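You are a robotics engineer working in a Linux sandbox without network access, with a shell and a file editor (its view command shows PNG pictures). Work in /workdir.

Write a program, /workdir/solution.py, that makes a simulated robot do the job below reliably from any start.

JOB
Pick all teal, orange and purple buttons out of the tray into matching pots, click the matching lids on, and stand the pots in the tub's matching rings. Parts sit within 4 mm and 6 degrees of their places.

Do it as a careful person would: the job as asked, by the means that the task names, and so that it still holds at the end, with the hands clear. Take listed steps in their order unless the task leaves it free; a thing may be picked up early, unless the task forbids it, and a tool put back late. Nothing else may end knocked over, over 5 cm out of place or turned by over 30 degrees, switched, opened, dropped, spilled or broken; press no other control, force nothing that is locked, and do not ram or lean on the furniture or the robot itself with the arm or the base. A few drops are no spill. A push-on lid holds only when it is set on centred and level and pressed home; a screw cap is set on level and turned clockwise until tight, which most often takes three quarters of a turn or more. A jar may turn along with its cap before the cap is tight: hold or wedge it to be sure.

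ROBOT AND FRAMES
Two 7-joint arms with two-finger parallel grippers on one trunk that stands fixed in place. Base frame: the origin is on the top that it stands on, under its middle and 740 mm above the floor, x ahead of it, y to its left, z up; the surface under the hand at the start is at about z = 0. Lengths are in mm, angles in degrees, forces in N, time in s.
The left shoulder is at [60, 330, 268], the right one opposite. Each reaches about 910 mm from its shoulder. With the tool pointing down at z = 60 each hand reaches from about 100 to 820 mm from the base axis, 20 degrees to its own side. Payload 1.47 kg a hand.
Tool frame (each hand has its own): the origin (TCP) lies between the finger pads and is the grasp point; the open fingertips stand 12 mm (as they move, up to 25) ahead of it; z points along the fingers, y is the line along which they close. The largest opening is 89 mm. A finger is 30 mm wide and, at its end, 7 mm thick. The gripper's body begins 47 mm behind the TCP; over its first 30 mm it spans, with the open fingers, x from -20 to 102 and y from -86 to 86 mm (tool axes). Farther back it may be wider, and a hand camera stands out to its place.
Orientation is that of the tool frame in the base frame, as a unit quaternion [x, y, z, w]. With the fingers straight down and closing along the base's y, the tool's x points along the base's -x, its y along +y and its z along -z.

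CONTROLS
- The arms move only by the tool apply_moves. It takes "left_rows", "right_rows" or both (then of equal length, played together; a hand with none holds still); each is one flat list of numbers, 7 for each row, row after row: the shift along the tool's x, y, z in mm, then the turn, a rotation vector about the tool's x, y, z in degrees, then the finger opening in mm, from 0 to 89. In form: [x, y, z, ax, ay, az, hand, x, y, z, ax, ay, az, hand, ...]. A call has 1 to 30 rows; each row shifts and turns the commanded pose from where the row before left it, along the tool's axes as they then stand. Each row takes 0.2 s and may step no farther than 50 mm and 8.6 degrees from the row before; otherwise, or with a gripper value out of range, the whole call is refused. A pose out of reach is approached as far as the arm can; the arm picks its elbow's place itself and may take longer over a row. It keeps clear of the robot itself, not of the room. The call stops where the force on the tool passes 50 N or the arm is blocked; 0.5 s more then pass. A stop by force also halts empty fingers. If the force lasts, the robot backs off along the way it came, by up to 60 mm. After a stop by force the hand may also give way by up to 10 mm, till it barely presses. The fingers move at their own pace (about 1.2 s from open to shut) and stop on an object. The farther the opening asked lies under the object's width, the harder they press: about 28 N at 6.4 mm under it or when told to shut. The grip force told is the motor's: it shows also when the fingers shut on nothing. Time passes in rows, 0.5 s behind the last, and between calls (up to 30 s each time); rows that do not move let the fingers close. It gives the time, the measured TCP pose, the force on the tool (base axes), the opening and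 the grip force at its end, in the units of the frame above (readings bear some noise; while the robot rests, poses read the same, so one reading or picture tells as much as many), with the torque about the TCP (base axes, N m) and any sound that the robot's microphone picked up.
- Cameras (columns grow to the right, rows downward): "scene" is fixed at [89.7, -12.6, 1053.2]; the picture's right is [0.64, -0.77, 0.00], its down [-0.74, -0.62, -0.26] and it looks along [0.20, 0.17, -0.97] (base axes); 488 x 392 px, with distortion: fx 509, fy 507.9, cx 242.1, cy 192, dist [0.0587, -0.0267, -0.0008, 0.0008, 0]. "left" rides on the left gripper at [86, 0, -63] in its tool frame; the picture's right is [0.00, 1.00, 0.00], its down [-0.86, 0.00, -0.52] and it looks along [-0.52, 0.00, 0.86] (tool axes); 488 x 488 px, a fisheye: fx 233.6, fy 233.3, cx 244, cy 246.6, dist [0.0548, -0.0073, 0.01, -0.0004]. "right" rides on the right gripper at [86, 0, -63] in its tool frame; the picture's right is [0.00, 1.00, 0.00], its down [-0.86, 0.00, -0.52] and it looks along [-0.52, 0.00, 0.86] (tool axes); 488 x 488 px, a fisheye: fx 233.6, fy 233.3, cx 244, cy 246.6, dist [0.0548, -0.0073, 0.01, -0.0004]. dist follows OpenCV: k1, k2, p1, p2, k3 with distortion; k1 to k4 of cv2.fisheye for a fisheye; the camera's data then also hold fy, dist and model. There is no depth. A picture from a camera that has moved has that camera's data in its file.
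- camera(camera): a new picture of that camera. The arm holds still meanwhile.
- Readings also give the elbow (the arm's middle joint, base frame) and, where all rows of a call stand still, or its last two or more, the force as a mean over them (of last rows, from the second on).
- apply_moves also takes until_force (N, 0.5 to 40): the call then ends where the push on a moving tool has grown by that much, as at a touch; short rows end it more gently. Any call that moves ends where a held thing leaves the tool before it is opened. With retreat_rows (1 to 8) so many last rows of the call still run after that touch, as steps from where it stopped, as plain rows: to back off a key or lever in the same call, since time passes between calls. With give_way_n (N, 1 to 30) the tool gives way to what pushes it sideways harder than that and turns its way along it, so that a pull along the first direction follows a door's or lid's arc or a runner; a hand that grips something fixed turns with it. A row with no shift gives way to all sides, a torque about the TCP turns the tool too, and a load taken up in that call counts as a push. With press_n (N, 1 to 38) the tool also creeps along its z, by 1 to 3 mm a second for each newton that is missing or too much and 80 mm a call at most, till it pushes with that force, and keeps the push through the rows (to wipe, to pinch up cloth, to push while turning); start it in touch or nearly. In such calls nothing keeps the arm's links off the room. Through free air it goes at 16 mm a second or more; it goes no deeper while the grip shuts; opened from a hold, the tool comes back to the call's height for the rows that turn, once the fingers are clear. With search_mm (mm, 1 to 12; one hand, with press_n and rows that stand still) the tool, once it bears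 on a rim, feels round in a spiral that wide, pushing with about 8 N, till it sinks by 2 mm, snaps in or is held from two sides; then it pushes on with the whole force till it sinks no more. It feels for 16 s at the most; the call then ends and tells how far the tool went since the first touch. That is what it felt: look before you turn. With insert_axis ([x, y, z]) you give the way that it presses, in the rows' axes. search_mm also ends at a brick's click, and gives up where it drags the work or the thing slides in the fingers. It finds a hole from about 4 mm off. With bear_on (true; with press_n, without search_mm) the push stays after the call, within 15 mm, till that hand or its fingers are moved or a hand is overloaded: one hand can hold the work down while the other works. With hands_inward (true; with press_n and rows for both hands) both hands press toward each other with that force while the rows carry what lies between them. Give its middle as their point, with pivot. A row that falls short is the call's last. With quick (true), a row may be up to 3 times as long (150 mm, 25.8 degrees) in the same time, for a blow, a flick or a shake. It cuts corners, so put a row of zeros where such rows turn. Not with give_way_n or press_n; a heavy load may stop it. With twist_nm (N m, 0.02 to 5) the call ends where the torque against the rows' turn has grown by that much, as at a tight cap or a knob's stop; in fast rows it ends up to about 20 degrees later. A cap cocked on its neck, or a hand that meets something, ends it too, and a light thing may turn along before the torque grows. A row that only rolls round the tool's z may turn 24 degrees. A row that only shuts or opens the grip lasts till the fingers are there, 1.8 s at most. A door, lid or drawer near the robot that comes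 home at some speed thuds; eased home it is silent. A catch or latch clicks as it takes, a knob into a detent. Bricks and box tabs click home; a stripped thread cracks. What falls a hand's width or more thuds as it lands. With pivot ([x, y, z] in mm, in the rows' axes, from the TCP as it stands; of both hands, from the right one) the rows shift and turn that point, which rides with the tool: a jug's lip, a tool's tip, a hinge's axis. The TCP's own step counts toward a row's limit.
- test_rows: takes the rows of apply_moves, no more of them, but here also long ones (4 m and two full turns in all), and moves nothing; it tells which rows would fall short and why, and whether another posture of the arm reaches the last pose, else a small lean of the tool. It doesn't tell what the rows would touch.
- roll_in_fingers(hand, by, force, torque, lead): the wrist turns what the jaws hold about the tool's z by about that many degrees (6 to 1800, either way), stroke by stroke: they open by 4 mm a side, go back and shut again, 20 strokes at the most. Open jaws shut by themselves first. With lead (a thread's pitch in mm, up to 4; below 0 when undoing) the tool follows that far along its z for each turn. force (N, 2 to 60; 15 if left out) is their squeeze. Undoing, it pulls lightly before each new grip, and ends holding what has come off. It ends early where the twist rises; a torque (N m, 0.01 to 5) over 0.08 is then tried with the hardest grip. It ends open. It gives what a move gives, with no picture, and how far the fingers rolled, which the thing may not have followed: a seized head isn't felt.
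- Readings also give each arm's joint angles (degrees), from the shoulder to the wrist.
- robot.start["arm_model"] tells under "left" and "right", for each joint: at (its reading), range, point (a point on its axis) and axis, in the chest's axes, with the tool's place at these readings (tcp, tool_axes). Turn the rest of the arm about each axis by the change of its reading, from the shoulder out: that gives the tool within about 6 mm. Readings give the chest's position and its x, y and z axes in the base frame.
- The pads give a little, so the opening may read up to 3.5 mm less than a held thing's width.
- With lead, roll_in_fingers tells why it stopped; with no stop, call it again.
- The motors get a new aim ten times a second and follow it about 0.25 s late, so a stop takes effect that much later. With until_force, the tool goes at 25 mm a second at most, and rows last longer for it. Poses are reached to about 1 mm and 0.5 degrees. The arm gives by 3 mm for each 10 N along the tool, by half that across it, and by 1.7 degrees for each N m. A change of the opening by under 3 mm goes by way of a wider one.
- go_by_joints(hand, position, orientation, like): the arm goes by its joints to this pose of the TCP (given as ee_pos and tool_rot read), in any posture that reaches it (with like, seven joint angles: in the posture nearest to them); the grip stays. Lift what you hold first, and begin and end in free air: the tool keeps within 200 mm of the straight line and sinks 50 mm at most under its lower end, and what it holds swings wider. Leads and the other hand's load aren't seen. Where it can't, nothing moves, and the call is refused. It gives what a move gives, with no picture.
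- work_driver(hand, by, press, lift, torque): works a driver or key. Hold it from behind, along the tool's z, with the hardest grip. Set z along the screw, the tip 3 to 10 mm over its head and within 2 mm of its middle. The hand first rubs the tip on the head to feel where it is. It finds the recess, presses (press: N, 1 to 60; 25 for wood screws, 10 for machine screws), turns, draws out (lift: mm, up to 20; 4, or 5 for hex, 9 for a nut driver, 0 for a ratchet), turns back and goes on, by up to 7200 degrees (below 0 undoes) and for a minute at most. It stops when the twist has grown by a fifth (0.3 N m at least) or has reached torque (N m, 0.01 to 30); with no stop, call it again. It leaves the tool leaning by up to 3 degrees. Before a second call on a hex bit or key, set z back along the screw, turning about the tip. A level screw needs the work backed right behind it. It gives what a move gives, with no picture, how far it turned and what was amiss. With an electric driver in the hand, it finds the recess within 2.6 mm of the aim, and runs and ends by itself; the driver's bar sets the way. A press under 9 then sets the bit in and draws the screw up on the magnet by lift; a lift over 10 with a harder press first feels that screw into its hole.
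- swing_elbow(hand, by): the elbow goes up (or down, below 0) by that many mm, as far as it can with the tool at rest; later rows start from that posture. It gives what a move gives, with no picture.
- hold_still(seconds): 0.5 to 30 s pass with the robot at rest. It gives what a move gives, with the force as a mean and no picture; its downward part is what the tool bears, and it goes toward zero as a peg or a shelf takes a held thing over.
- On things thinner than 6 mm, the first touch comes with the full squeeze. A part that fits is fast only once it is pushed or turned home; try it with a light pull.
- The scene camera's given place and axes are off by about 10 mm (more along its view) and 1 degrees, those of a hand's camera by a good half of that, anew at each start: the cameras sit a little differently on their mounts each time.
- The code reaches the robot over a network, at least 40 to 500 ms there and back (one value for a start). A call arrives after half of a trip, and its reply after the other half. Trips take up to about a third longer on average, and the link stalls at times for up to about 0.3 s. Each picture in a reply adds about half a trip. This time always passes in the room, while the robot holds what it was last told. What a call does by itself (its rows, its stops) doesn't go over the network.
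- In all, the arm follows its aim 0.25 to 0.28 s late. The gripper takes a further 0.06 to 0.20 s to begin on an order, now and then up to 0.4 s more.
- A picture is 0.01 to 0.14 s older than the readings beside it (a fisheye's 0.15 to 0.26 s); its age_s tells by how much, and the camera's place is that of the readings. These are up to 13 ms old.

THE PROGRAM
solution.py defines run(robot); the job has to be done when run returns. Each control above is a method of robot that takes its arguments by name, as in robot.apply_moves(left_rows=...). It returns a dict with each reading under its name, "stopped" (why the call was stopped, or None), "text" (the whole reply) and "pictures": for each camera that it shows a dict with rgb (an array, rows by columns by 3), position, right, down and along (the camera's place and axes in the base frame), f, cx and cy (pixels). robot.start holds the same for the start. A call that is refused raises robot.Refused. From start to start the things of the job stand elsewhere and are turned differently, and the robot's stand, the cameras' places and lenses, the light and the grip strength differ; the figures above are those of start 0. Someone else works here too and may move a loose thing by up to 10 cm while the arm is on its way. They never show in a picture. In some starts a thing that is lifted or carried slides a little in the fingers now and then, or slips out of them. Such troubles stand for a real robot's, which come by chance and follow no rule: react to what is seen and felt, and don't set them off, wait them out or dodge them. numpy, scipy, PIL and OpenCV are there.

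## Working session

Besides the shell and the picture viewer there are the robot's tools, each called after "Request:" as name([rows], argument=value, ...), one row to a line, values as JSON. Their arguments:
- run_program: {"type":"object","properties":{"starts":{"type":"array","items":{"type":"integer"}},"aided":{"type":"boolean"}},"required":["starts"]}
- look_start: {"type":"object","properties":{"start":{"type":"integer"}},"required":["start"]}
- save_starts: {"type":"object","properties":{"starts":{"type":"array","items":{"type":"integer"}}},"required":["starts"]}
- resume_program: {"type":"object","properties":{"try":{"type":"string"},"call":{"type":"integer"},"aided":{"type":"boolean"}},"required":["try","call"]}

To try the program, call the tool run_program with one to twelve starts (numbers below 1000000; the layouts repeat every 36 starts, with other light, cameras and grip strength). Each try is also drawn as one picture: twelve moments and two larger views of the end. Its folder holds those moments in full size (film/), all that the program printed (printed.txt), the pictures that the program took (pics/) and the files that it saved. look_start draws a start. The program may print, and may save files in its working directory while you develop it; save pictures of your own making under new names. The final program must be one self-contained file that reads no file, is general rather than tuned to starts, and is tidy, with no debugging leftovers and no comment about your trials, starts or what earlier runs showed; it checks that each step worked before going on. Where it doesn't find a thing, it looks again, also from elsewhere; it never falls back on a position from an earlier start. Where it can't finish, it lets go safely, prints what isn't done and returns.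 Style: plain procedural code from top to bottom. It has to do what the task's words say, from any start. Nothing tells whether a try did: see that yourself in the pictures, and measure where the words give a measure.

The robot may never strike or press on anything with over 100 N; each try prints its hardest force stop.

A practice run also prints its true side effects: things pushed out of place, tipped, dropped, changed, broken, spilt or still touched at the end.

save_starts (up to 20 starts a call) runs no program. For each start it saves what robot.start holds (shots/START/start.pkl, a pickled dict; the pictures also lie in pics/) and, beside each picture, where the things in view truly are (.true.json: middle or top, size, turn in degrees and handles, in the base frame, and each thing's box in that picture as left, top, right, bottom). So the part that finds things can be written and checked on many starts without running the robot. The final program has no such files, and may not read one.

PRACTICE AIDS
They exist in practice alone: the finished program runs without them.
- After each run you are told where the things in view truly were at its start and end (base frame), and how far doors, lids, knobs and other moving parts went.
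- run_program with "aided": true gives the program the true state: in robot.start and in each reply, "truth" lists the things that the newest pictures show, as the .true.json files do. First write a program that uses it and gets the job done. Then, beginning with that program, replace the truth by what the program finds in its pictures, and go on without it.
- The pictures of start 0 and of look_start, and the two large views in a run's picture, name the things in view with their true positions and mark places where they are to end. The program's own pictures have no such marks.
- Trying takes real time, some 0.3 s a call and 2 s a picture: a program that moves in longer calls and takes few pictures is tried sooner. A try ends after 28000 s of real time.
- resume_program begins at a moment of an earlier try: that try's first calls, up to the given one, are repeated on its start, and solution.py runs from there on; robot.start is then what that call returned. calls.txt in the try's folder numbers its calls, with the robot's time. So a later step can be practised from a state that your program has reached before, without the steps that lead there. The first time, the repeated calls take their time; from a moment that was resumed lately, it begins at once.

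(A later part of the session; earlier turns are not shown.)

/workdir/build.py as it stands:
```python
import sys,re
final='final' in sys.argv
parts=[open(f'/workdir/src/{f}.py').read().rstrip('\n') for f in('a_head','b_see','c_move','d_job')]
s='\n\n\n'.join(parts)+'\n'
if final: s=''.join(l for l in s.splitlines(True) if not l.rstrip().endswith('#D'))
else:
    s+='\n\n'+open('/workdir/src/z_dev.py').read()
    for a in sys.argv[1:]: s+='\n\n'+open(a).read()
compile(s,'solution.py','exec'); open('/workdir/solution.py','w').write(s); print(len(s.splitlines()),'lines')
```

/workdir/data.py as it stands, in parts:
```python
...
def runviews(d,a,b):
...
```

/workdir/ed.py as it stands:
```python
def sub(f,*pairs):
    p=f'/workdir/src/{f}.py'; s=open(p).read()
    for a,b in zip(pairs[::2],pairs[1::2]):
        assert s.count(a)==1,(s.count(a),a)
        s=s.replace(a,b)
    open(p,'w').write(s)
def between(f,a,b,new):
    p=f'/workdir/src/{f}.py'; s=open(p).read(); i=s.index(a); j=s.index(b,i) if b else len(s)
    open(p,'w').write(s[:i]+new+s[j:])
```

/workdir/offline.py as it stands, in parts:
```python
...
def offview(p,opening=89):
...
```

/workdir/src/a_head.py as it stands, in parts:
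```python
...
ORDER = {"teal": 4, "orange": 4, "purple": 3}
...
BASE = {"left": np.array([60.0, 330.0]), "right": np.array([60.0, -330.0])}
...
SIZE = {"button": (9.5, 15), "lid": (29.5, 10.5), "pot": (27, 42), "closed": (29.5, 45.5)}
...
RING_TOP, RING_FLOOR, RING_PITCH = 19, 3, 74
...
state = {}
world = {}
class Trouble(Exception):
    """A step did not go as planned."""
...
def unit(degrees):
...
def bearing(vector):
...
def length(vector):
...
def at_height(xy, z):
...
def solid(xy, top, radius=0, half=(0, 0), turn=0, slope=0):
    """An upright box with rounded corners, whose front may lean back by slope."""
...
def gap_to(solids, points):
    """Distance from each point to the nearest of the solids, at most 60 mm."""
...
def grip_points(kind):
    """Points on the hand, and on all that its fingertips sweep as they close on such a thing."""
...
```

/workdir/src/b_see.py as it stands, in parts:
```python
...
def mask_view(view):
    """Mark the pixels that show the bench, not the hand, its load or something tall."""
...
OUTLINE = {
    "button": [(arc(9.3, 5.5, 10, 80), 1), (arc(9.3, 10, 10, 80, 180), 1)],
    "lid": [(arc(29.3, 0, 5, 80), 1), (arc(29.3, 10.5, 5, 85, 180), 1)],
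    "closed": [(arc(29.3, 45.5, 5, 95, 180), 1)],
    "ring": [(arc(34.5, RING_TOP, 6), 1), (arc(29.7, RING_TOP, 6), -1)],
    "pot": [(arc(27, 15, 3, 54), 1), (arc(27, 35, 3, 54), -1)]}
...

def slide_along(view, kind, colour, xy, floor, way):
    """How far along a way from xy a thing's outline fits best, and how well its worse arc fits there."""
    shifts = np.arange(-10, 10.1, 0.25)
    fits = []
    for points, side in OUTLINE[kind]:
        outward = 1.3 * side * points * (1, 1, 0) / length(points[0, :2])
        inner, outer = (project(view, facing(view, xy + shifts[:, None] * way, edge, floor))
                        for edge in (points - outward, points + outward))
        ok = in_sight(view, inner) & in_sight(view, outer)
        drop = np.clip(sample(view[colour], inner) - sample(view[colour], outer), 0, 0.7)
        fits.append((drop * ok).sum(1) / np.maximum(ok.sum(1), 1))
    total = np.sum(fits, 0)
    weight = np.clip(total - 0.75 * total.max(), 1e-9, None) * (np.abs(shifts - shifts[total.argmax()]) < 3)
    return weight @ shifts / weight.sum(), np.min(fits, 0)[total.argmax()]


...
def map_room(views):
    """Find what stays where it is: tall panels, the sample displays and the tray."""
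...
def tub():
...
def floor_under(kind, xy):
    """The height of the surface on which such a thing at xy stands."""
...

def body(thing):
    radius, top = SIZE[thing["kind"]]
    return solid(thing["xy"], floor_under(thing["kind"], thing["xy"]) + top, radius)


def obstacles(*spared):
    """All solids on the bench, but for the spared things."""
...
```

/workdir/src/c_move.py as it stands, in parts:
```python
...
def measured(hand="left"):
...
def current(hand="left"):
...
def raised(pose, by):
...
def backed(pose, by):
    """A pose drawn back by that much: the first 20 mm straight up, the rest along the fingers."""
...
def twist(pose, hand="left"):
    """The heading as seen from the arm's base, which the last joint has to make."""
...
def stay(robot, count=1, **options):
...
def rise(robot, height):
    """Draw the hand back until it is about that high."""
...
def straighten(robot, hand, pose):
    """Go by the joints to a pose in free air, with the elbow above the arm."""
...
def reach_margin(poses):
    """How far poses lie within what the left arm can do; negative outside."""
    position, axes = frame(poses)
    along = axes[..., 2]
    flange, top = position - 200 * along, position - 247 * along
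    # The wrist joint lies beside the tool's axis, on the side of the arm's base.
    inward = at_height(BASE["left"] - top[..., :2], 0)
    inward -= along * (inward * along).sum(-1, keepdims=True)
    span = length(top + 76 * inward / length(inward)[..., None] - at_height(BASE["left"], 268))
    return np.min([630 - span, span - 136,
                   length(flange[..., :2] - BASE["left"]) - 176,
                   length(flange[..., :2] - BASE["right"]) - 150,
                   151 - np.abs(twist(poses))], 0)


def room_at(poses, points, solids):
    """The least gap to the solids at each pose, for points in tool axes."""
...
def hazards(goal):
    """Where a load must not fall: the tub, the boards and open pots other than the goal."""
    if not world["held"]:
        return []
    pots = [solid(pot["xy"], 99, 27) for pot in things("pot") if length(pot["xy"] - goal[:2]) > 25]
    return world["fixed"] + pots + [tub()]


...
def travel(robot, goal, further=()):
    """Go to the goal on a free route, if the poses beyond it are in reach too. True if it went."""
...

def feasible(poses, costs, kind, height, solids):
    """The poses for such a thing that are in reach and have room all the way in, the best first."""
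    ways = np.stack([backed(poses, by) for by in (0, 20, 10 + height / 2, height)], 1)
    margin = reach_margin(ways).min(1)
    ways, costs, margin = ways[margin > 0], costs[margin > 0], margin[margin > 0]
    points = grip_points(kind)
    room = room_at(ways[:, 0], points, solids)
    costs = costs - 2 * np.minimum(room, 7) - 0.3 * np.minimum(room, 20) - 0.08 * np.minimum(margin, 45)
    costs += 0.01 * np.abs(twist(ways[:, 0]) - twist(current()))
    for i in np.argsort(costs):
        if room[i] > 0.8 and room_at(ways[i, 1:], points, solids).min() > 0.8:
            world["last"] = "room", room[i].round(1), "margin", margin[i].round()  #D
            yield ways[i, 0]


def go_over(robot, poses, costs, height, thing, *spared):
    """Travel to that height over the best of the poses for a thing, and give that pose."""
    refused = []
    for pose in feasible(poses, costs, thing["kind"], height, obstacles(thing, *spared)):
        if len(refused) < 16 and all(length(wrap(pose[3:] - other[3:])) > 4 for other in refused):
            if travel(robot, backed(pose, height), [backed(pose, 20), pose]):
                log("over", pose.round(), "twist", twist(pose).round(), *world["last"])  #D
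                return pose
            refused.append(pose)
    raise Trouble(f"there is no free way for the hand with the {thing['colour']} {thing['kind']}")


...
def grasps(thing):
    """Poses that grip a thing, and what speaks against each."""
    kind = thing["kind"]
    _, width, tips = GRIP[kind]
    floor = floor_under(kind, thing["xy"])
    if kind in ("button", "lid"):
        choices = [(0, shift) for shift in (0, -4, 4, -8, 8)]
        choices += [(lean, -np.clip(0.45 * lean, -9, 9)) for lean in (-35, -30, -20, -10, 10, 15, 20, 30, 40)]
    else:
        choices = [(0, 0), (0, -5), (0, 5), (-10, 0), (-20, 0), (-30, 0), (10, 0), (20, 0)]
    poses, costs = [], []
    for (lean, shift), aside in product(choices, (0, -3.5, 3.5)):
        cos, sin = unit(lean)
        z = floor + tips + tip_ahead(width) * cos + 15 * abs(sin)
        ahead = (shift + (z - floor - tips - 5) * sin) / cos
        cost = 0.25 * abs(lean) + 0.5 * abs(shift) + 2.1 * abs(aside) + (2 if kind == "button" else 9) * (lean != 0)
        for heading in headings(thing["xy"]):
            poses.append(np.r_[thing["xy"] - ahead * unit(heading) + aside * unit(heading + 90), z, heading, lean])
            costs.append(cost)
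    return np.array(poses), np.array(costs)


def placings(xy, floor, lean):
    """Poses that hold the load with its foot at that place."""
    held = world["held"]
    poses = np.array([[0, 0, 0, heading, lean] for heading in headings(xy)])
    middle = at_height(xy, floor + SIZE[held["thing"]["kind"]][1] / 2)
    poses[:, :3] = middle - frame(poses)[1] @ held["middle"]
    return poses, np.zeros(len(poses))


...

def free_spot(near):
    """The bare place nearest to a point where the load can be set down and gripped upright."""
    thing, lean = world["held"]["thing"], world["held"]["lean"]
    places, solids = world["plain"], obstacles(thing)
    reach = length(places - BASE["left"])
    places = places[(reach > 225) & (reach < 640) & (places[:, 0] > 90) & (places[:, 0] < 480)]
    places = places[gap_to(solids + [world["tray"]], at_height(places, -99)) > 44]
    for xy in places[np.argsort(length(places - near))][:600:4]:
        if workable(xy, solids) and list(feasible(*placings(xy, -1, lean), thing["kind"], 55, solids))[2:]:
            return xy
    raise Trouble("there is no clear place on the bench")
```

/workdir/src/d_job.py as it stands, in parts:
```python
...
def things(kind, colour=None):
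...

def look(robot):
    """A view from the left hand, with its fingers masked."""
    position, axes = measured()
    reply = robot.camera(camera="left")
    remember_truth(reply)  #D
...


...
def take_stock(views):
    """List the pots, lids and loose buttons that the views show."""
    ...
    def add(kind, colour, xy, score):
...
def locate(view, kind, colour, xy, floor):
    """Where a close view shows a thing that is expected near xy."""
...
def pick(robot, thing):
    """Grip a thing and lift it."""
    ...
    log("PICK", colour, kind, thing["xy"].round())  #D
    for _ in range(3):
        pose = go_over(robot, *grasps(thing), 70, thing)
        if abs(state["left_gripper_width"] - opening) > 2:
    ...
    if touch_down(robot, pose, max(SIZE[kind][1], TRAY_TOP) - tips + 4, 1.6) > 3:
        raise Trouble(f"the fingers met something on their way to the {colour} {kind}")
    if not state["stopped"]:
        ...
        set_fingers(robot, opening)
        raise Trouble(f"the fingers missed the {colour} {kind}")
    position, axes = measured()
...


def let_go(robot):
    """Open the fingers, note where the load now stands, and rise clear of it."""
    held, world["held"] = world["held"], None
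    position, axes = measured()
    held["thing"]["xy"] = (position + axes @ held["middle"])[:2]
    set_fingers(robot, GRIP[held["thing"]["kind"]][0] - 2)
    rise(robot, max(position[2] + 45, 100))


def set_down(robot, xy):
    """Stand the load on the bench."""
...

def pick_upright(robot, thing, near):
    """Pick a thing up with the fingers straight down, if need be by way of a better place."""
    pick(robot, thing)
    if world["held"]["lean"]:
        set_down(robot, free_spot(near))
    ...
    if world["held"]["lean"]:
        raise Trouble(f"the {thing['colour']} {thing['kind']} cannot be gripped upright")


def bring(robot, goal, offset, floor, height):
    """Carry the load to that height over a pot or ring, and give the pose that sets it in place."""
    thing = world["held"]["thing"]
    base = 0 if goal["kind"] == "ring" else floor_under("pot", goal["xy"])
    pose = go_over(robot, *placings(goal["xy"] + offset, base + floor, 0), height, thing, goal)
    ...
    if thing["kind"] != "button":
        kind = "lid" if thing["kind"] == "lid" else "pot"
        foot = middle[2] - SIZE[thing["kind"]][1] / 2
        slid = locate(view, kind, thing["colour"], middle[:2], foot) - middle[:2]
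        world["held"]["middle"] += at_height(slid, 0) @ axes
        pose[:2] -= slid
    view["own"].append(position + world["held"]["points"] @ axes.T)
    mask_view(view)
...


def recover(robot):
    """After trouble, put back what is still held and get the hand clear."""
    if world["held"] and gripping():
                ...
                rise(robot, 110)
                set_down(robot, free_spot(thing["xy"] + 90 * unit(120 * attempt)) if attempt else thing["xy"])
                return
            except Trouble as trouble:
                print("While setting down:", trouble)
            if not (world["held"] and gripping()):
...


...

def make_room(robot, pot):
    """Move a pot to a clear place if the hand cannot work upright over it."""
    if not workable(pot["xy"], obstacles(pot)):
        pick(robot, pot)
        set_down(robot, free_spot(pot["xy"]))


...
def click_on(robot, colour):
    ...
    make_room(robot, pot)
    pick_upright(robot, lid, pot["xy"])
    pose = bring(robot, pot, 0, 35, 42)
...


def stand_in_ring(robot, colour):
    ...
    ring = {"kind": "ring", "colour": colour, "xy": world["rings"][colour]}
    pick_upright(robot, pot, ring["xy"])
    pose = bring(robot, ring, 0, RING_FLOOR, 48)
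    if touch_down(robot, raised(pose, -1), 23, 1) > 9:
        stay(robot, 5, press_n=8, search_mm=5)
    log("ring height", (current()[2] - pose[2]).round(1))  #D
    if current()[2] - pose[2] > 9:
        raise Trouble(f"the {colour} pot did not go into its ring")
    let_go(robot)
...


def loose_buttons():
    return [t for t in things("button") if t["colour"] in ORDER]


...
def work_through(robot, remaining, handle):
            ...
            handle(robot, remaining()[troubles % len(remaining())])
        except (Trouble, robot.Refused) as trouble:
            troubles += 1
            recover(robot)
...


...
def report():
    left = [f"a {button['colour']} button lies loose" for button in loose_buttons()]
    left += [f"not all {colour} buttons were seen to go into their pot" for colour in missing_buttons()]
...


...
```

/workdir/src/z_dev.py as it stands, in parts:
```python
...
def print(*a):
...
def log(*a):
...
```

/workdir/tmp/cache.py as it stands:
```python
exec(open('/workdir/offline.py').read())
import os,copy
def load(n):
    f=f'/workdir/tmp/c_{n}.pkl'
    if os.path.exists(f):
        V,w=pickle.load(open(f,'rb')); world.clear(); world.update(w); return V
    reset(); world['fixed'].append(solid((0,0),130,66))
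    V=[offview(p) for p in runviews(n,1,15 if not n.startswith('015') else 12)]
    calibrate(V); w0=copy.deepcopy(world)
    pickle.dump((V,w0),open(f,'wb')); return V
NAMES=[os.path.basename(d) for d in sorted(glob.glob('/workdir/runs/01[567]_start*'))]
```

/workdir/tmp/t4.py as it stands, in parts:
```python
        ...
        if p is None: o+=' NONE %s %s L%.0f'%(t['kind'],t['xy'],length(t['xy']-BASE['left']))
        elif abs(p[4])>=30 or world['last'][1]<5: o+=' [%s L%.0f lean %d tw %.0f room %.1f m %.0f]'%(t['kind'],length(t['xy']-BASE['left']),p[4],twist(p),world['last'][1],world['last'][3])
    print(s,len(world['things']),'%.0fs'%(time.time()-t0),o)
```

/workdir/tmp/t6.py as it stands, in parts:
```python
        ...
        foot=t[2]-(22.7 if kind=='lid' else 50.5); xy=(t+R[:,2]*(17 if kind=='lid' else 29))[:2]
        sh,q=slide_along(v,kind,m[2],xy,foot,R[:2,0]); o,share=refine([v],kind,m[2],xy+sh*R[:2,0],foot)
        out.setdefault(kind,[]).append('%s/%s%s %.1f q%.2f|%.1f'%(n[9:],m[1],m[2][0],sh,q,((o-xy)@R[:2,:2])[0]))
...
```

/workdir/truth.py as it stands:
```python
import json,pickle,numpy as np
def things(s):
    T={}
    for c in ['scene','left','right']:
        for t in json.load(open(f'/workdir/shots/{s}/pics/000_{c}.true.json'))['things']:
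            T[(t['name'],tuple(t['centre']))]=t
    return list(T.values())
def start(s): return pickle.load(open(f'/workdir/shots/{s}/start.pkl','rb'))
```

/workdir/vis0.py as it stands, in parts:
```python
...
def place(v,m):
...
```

```bash
cd /workdir && python3 - <<'E'
from ed import *
sub('b_see','''def slide_along(view, kind, colour, xy, floor, way):
    """How far along a way from xy a thing's outline fits best, and how well its worse arc fits there."""''','''def slide_along(view, arcs, colour, xy, floor, way):
    """How far along a way from xy an outline fits best, and how well its worst arc fits there."""''',
'''    fits = []
    for points, side in OUTLINE[kind]:''','''    fits = []
    for points, side in arcs:''',
'total = np.sum(fits, 0)','total = np.prod(np.add(fits, 0.02), 0)',
'0.75 * total.max()','0.7 * total.max()')
sub('c_move','''    return np.min([630 - span, span - 136,
                   length(flange[..., :2] - BASE["left"]) - 176,
                   length(flange[..., :2] - BASE["right"]) - 150,
                   151 - np.abs(twist(poses))], 0)''','''    fingers = [length((position + side * axes[..., 1])[..., :2] - base) - 98
               for side in (-47, 47) for base in BASE.values()]
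    return np.min([630 - span, span - 136, 151 - np.abs(twist(poses)), *np.multiply(fingers, 3),
                   length(flange[..., :2] - BASE["left"]) - 176,
                   length(flange[..., :2] - BASE["right"]) - 150], 0)''',
'''    """Where a load must not fall: the tub, the boards and open pots other than the goal."""''','''    """Where a load must not fall: the tub, the displays, other open pots, and the tray for a pot."""''',
'''    return world["fixed"] + pots + [tub()]''','''    return world["fixed"] + pots + [tub()] + [world["tray"]] * (world["held"]["thing"]["kind"] in ("pot", "closed"))''',
'''def feasible(poses,''','''def line_up(robot, xy):
    """For work close to its base, put the arm's elbow straight above the line to xy."""
    way = np.clip(bearing(xy - BASE["left"]), -72, 72)
    pose = np.r_[BASE["left"] + 250 * unit(way), 190, way, 0]
    if length(xy - BASE["left"]) < 190 and travel(robot, pose):
        straighten(robot, "left", pose)


def way_out(poses, height):
    return np.stack([backed(poses, by) for by in (0, 20, 10 + height / 2, height)], -2)


def feasible(poses,''',
'''    ways = np.stack([backed(poses, by) for by in (0, 20, 10 + height / 2, height)], 1)
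''','''    ways = way_out(poses, height)
''',
'if room[i] > 0.8 and room_at(ways[i, 1:], points, solids).min() > 0.8:','if room[i] > 0.2 and room_at(ways[i, 1:], points, solids).min() > 0.2:',
'for shift in (0, -4, 4, -8, 8)]','for shift in (0, -4, 4, -8, 8, -10, 10)]',
'''(-30, 0), (10, 0), (20, 0)]''','''(-30, 0)]''',
'''def placings(xy, floor, lean):''','''def blockers(thing):
    """The loose things that have to go before the hand has room to grip a thing."""
    loose = [t for t in world["things"] if t["colour"] in ORDER and t["kind"] != "closed" and t is not thing]
    for spared in ([], loose):
        for pose in feasible(*grasps(thing), thing["kind"], 70, obstacles(thing, *spared)):
            return [t for t in spared if room_at(way_out(pose, 70), grip_points(thing["kind"]), [body(t)]).min() < 2]
    return []


def placings(xy, floor, lean):''',
'''def free_spot(near):
    """The bare place nearest to a point where the load can be set down and gripped upright."""''','''def free_spot(near, *kept_clear):
    """The bare place nearest to a point where the load can be set down and gripped upright."""''',
'''    places = places[gap_to(solids + [world["tray"]], at_height(places, -99)) > 44]''','''    taken = solids + [world["tray"]] + [solid(xy, 99, 150) for xy in kept_clear]
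    places = places[gap_to(taken, at_height(places, -99)) > 44]''')
sub('d_job','''    for _ in range(3):
        pose = go_over(robot, *grasps(thing), 70, thing)''','''    line_up(robot, thing["xy"])
    for _ in range(3):
        pose = go_over(robot, *grasps(thing), 70, thing)''',
'''def pick_upright(robot, thing, near):
    """Pick a thing up with the fingers straight down, if need be by way of a better place."""
    pick(robot, thing)
''','''def fetch(robot, thing):
    """Pick a thing up, after moving aside whatever leaves the hand no room."""
    for other in blockers(thing):
        pick(robot, other)
        set_down(robot, free_spot(other["xy"], thing["xy"]))
    pick(robot, thing)


def fetch_upright(robot, thing, near):
    """Pick a thing up with the fingers straight down, if need be by way of a better place."""
    fetch(robot, thing)
''',
'''        kind = "lid" if thing["kind"] == "lid" else "pot"
        foot = middle[2] - SIZE[thing["kind"]][1] / 2
        slid = locate(view, kind, thing["colour"], middle[:2], foot) - middle[:2]
        world["held"]["middle"] += at_height(slid, 0) @ axes
        pose[:2] -= slid
''','''        arcs = OUTLINE["lid"] if thing["kind"] == "lid" else OUTLINE["pot"][:1]
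        foot = middle[2] - SIZE[thing["kind"]][1] / 2
        slid, fit = slide_along(view, arcs, thing["colour"], middle[:2], foot, axes[:2, 0])
        log("  inhand pic", world["npic"], thing["colour"], thing["kind"], slid.round(1), fit.round(2))  #D
        if fit < 0.13:
            raise Trouble(f"the {name(thing)} sits askew in the fingers")
        world["held"]["middle"][0] += slid
        pose[:2] -= slid * axes[:2, 0]
''',
'''                set_down(robot, free_spot(thing["xy"] + 90 * unit(120 * attempt)) if attempt else thing["xy"])
''','''                tried.append(free_spot(thing["xy"], *tried))
                set_down(robot, tried[-1])
''',
'''        thing = world["held"]["thing"]
        for attempt in range(3):''','''        thing, tried = world["held"]["thing"], []
        for _ in range(3):''',
'''            except Trouble as trouble:
                print("While setting down:", trouble)''','''            except (Trouble, robot.Refused) as trouble:
                print("While setting down:", trouble)''',
'''    """After trouble, put back what is still held and get the hand clear."""''','''    """After trouble, set down what is still held and get the hand clear."""''',
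'''        pick(robot, pot)
        set_down(robot, free_spot(pot["xy"]))''','''        fetch(robot, pot)
        set_down(robot, free_spot(pot["xy"]))''',
'''    make_room(robot, pot)
    pick(robot, button)''','''    make_room(robot, pot)
    fetch(robot, button)''',
'pick_upright(robot, lid,','fetch_upright(robot, lid,','pick_upright(robot, pot,','fetch_upright(robot, pot,',
'''        stay(robot, 5, press_n=8, search_mm=5)''','''        stay(robot, 5, press_n=8, search_mm=4)''',
'''    let_go(robot)
    pot["xy"] = locate(look(robot), "closed", colour, ring["xy"], RING_FLOOR)
    if length(pot["xy"] - ring["xy"]) > 4:
        raise Trouble(f"the {colour} pot does not sit in its ring")
    world["stood"].add(colour)
''','''    if colour not in world["clicked"]:
        stay(robot, 3, press_n=16)
    world["stood"].add(colour)
    let_go(robot)
    pot["xy"] = locate(look(robot), "closed", colour, pot["xy"], RING_FLOOR)
    # The tub gives way a little where the pot bears on the ring's rim.
    moved = pot["xy"] - world["rings"][colour]
    world["rings"] = {other: xy + moved for other, xy in world["rings"].items()}
''',
'''    if current()[2] - pose[2] > 9:
        raise Trouble(f"the {colour} pot did not go''','''    if current()[2] - pose[2] > 7:
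        raise Trouble(f"the {colour} pot did not go''',
'''raised(pose, -1), 23, 1) > 9:''','''raised(pose, -1), 21, 0.8) > 8:''',
'''    return [t for t in things("button") if t["colour"] in ORDER]''','''    """The buttons still to be sorted; those near the arm's base come first, while the pots are empty."""
    return sorted((t for t in things("button") if t["colour"] in ORDER), key=lambda t: length(t["xy"] - BASE["left"]))''',
'''def look(robot):''','''def name(thing):
    return thing["colour"] + " " + thing["kind"].replace("closed", "pot")


def look(robot):''',
'''f"the fingers met something on their way to the {colour} {kind}"''','''f"the fingers met something on their way to the {name(thing)}"''',
'''f"the fingers missed the {colour} {kind}"''','''f"the fingers missed the {name(thing)}"''',
'''f"the {thing['colour']} {thing['kind']} cannot be gripped upright"''','''f"the {name(thing)} cannot be gripped upright"''',
'''f"a {button['colour']} button lies loose"''','''f"one {name(button)} lies loose"''')
sub('c_move',"""with the {thing['colour']} {thing['kind']}")""","""with the {name(thing)}")""")
E
sed -i "s/slide_along(v,kind,m\[2\]/slide_along(v,OUTLINE['lid'] if kind=='lid' else OUTLINE['pot'][:1],m[2]/; /^for n in \['018/,+1d" tmp/t6.py; python3 tmp/t6.py | tr ';' '\n' | awk '{q=$NF; sub(/\|.*/,"",q); sub(/q/,"",q); if (q<0.27) printf "%s;", $0}'; echo; sed -i "s/if p is None: o+=.*/if p is None: o+=' BLOCK %s L%.0f by %s'%(t['kind'],length(t['xy']-BASE['left']),[b['kind'] for b in blockers(t)])/; s/elif abs(p\[4\])>=30 or world\['last'\]\[1\]<5/elif p[4]>=30 and length(t['xy']-BASE['left'])<200 or world['last'][1]<5 or world['last'][3]<9/" tmp/t4.py; python3 tmp/t4.py | grep "\[\|BLOCK"; python3 build.py
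```

```text
 42/86o -4.6 q0.26|-4.7; 46/84o -10.0 q0.03|-11.5; 46/105t 2.6 q0.11|2.5; 46/125t -6.0 q0.04|-5.3; 67/79t 2.0 q0.14|2.9; 67/99p -0.3 q0.26|0.7; 68/114t -1.2 q0.25|-1.0;
0 15 6s  [button L178 lean 10 tw -140 room 20.3 m 2]
1 15 5s  [button L207 lean 0 tw -141 room 24.5 m 2]
2 15 6s  [button L701 lean 0 tw -150 room 22.3 m 1] [lid L688 lean 0 tw -150 room 25.5 m 0]
3 15 7s  [button L175 lean -10 tw -10 room 27.0 m 7]
4 15 5s  [pot L215 lean 0 tw -140 room 43.0 m 4]
5 15 6s  [button L125 lean -20 tw -10 room 19.9 m 2] [button L170 lean -10 tw -20 room 15.2 m 1]
6 15 5s  [button L208 lean 0 tw -20 room 19.2 m 0] [button L163 lean 15 tw -140 room 25.2 m 6] [pot L218 lean 0 tw 100 room 20.3 m 7] [button L169 lean -10 tw -10 room 16.9 m 1]
7 15 7s  [button L153 lean 20 tw -140 room 23.9 m 7]
8 15 5s  [button L220 lean 0 tw -140 room 28.2 m 8] [button L170 lean -10 tw -10 room 20.9 m 1] [button L167 lean 15 tw 140 room 19.8 m 8]
9 15 6s  [button L140 lean 20 tw -140 room 21.7 m 4] [pot L218 lean 0 tw -140 room 19.1 m 7]
10 15 4s  [button L168 lean 15 tw -140 room 26.0 m 8] [button L160 lean 15 tw -140 room 15.9 m 4] [pot L217 lean 0 tw -140 room 42.3 m 6]
11 15 6s  [button L767 lean -20 tw -150 room 60.0 m 1] [button L143 lean 20 tw -140 room 24.3 m 7] [button L212 lean 0 tw -140 room 17.5 m 0]
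12 15 5s  [button L183 lean 10 tw -140 room 47.4 m 7] [pot L214 lean 0 tw -140 room 24.5 m 3] [button L135 lean 30 tw -131 room 20.3 m 13]
13 15 7s  [button L139 lean 20 tw -140 room 20.8 m 3]
14 15 6s  [button L114 lean -30 tw 19 room 2.9 m 36] [button L173 lean -10 tw -10 room 38.3 m 5]
15 15 6s  [button L206 lean 0 tw -141 room 19.2 m 0]
16 15 6s  [button L90 lean -35 tw -9 room 3.2 m 4]
17 15 6s  [button L181 lean 10 tw -140 room 15.0 m 5] [button L162 lean 15 tw -140 room 21.1 m 5]
18 15 6s  [button L165 lean 15 tw -140 room 26.8 m 8]
19 15 7s  [pot L213 lean 0 tw -150 room 19.1 m 1]
22 15 7s  [button L136 lean 20 tw -140 room 15.8 m 0] [pot L218 lean 0 tw -130 room 19.1 m 7]
23 15 6s  [button L218 lean 0 tw -140 room 28.2 m 6]
24 15 5s  [button L160 lean 15 tw -140 room 36.5 m 3]
25 15 5s  [button L181 lean 10 tw -140 room 27.0 m 5]
26 15 5s  [button L177 lean 10 tw -140 room 13.0 m 1] [button L158 lean 15 tw 140 room 15.9 m 1] BLOCK button L93 by ['pot']
27 15 5s  [button L205 lean 0 tw -142 room 28.2 m 1]
28 15 6s  [button L166 lean 15 tw -140 room 31.0 m 8]
31 15 5s  [button L164 lean 15 tw -140 room 8.6 m 8]
32 15 5s  [button L209 lean 0 tw -151 room 24.5 m 0] [lid L744 lean 10 tw -10 room 36.0 m 2]
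33 15 6s  [button L172 lean -10 tw -10 room 24.4 m 4] [button L739 lean -10 tw -150 room 40.9 m 1] [pot L210 lean 0 tw -141 room 21.8 m 3] [lid L698 lean 0 tw -140 room 48.2 m 4]
35 15 6s  [button L209 lean 0 tw -58 room 27.1 m 1] [pot L219 lean 0 tw -150 room 18.5 m 1] [button L162 lean 15 tw -140 room 8.1 m 5]
1303 lines
```

```bash
cd /workdir && python3 - <<'E'
from ed import *
sub('c_move','''    costs = costs - 2 * np.minimum(room, 7) - 0.3 * np.minimum(room, 20) - 0.08 * np.minimum(margin, 45)
''','''    costs = costs - 2 * np.minimum(room, 7) - 0.3 * np.minimum(room, 20)
    costs -= 0.5 * np.minimum(margin, 15) + 0.08 * np.minimum(margin, 45)
''')
between('d_job','def bring(','def recover','''def slide_in_fingers(view):
    """How far the held lid or pot sits from where it was gripped, and how well it fits there."""
    thing, (position, axes) = world["held"]["thing"], measured()
    middle = position + axes @ world["held"]["middle"]
    arcs = OUTLINE["lid"] if thing["kind"] == "lid" else OUTLINE["pot"][:1]
    foot = middle[2] - SIZE[thing["kind"]][1] / 2
    log("  inhand pic", world["npic"], name(thing), np.round(slide_along(view, arcs, thing["colour"], middle[:2], foot, axes[:2, 0]), 2))  #D
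    return slide_along(view, arcs, thing["colour"], middle[:2], foot, axes[:2, 0])


def bring(robot, goal, offset, floor, height):
    """Carry the load to that height over a pot or ring, and give the pose that sets it in place."""
    held = world["held"]
    thing = held["thing"]
    base = 0 if goal["kind"] == "ring" else floor_under("pot", goal["xy"])
    pose = go_over(robot, *placings(goal["xy"] + offset, base + floor, 0), height, thing, goal)
    view, (position, axes) = look(robot), measured()
    slid, fit = (0, 1) if thing["kind"] == "button" else slide_in_fingers(view)
    view["own"].append(position + held["points"] @ axes.T)
    mask_view(view)
    shift = locate(view, goal["kind"], goal["colour"], goal["xy"], base) - goal["xy"]
    goal["xy"] = goal["xy"] + shift
    if fit < 0.19:
        # From higher up the load is seen against another background.
        rise(robot, position[2] + 30)
        slid, fit = slide_in_fingers(look(robot))
    if fit < 0.19:
        raise Trouble(f"the {name(thing)} sits askew in the fingers")
    held["middle"][0] += slid
    pose[:2] += shift - slid * axes[:2, 0]
    return pose


''')
E
python3 build.py; cat > tmp/t7.py <<'E'
exec(open('/workdir/tmp/cache.py').read())
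for f in('c_move','d_job'): exec(compile(open(f'/workdir/src/{f}.py').read(),f,'exec'))
def log(*a): pass
R=[]
def log_thing(k,c,xy,s): R.append('%s%s%.2f'%(c[0],k[0],s))
for n,a in (('018_start46',1),('018_start46',126),('018_start62',1),('018_start50',1),('018_start47',1),('018_start63',1)):
    V=load(n); map_room(V); world.update(clicked=set(),filled=dict.fromkeys(ORDER,0))
    if a>1: V=[offview(p) for p in runviews(n,a,a+14)]
    R.clear(); take_stock(V); print(n,a,' '.join(R))
    o=''
    state.update(left_ee_pos=[300,200,200],left_tool_rot=[0,1,0,0])
    for t in world['things']:
        if t['colour'] in ORDER and t['kind']=='button':
            p=next(feasible(*grasps(t),t['kind'],70,obstacles(t)),None)
            if p is None: o+=' BLOCK %s by %s'%(t['xy'].round(),[b['kind'] for b in blockers(t)])
            elif world['last'][1]<5: o+=' %s->%s room %.1f;'%(t['xy'].round(),p.round(),world['last'][1])
    print('   ',o)
E
python3 tmp/t7.py
```

```text
1312 lines
018_start46 1 tl0.98 ol0.99 pl0.95 tp0.95 op0.98 pp0.89 tb0.99 tb0.98 tb0.96 tb0.95 ob1.00 ob0.99 ob0.98 ob0.97 pb0.99 pb0.98 pb0.92 pb0.97 pb0.92 bb0.77 bb0.74
     [222. 164.]->[ 232.  165.   30. -176.    0.] room 3.5;
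018_start46 126 tl1.00 oc0.90 pc0.88 tp0.91 pb0.98 pb0.91 bb0.77 bb0.76
    
018_start62 1 tl0.91 ol1.00 pl1.00 tp0.86 op0.98 pp0.99 tb0.97 tb0.97 tb0.95 tb0.95 ob1.00 ob0.99 ob0.99 ob0.99 pb0.99 pb0.92 pb0.91 pb0.97 pb0.94 bb0.95 bb0.94
     BLOCK [154. 322.] by ['pot'] [202. 155.]->[ 192.  155.   26. -181.    0.] room 1.9;
018_start50 1 tl0.99 ol1.00 pl1.00 tp0.97 op1.00 pp1.00 tb1.00 tb0.98 tb0.98 tb0.98 ob1.00 ob1.00 ob0.97 ob0.96 pb0.99 pb0.99 pb0.96 pb0.99 pb0.99 bb0.98 bb0.96
     [175. 333.]->[181. 328.  30. 142.  40.] room 1.9; [336.   7.]->[336.  17.  30. -89.   0.] room 2.6;
018_start47 1 tl0.99 ol0.99 pl0.97 tp0.99 op0.99 pp0.84 tb0.99 tb0.99 tb0.98 tb0.98 ob0.99 ob0.98 ob0.98 ob0.98 pb0.99 pb0.96 pb0.92 pb0.98 pb0.88 bb0.98 bb0.97
     [504. 285.]->[496. 280.  26.  34.   0.] room 3.5; [222. -69.]->[ 232.  -69.   30. -178.    0.] room 4.6; [201. 129.]->[ 191.  130.   26. -185.    0.] room 0.8;
018_start63 1 tl0.94 ol0.99 pl1.00 tp0.90 op1.00 pp0.96 tb0.97 tb0.97 tb0.94 tb0.82 ob1.00 ob1.00 ob0.98 ob0.92 pb0.98 pb0.98 pb0.83 pb0.97 pb0.96 bb0.99 bb0.98
     [228. 307.]->[228. 303.  30.  92.  30.] room 0.5;
```

```bash
cd /workdir && python3 - <<'E'
from ed import *
sub('c_move','''    for spared in ([], loose):
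        for pose in feasible(*grasps(thing), thing["kind"], 70, obstacles(thing, *spared)):
            return [t for t in spared if room_at(way_out(pose, 70), grip_points(thing["kind"]), [body(t)]).min() < 2]
''','''    padded = [body(t, 3) for t in loose]
    for extra in (padded, []):
        for pose in feasible(*grasps(thing), thing["kind"], 70, obstacles(thing, *loose) + extra):
            way, points = way_out(pose, 70), grip_points(thing["kind"])
            return [t for t, s in zip(loose, padded) if room_at(way, points, [s]).min() < 0]
''')
sub('b_see','''def body(thing):''','''def body(thing, padding=0):''','''thing["xy"]) + top, radius)


def obstacles''','''thing["xy"]) + top, radius + padding)


def obstacles''')
E
python3 build.py; python3 tmp/t7.py | grep BLOCK
```

```text
1314 lines
     BLOCK [154. 322.] by ['pot'] [202. 155.]->[ 192.  155.   26. -181.    0.] room 1.9;
```

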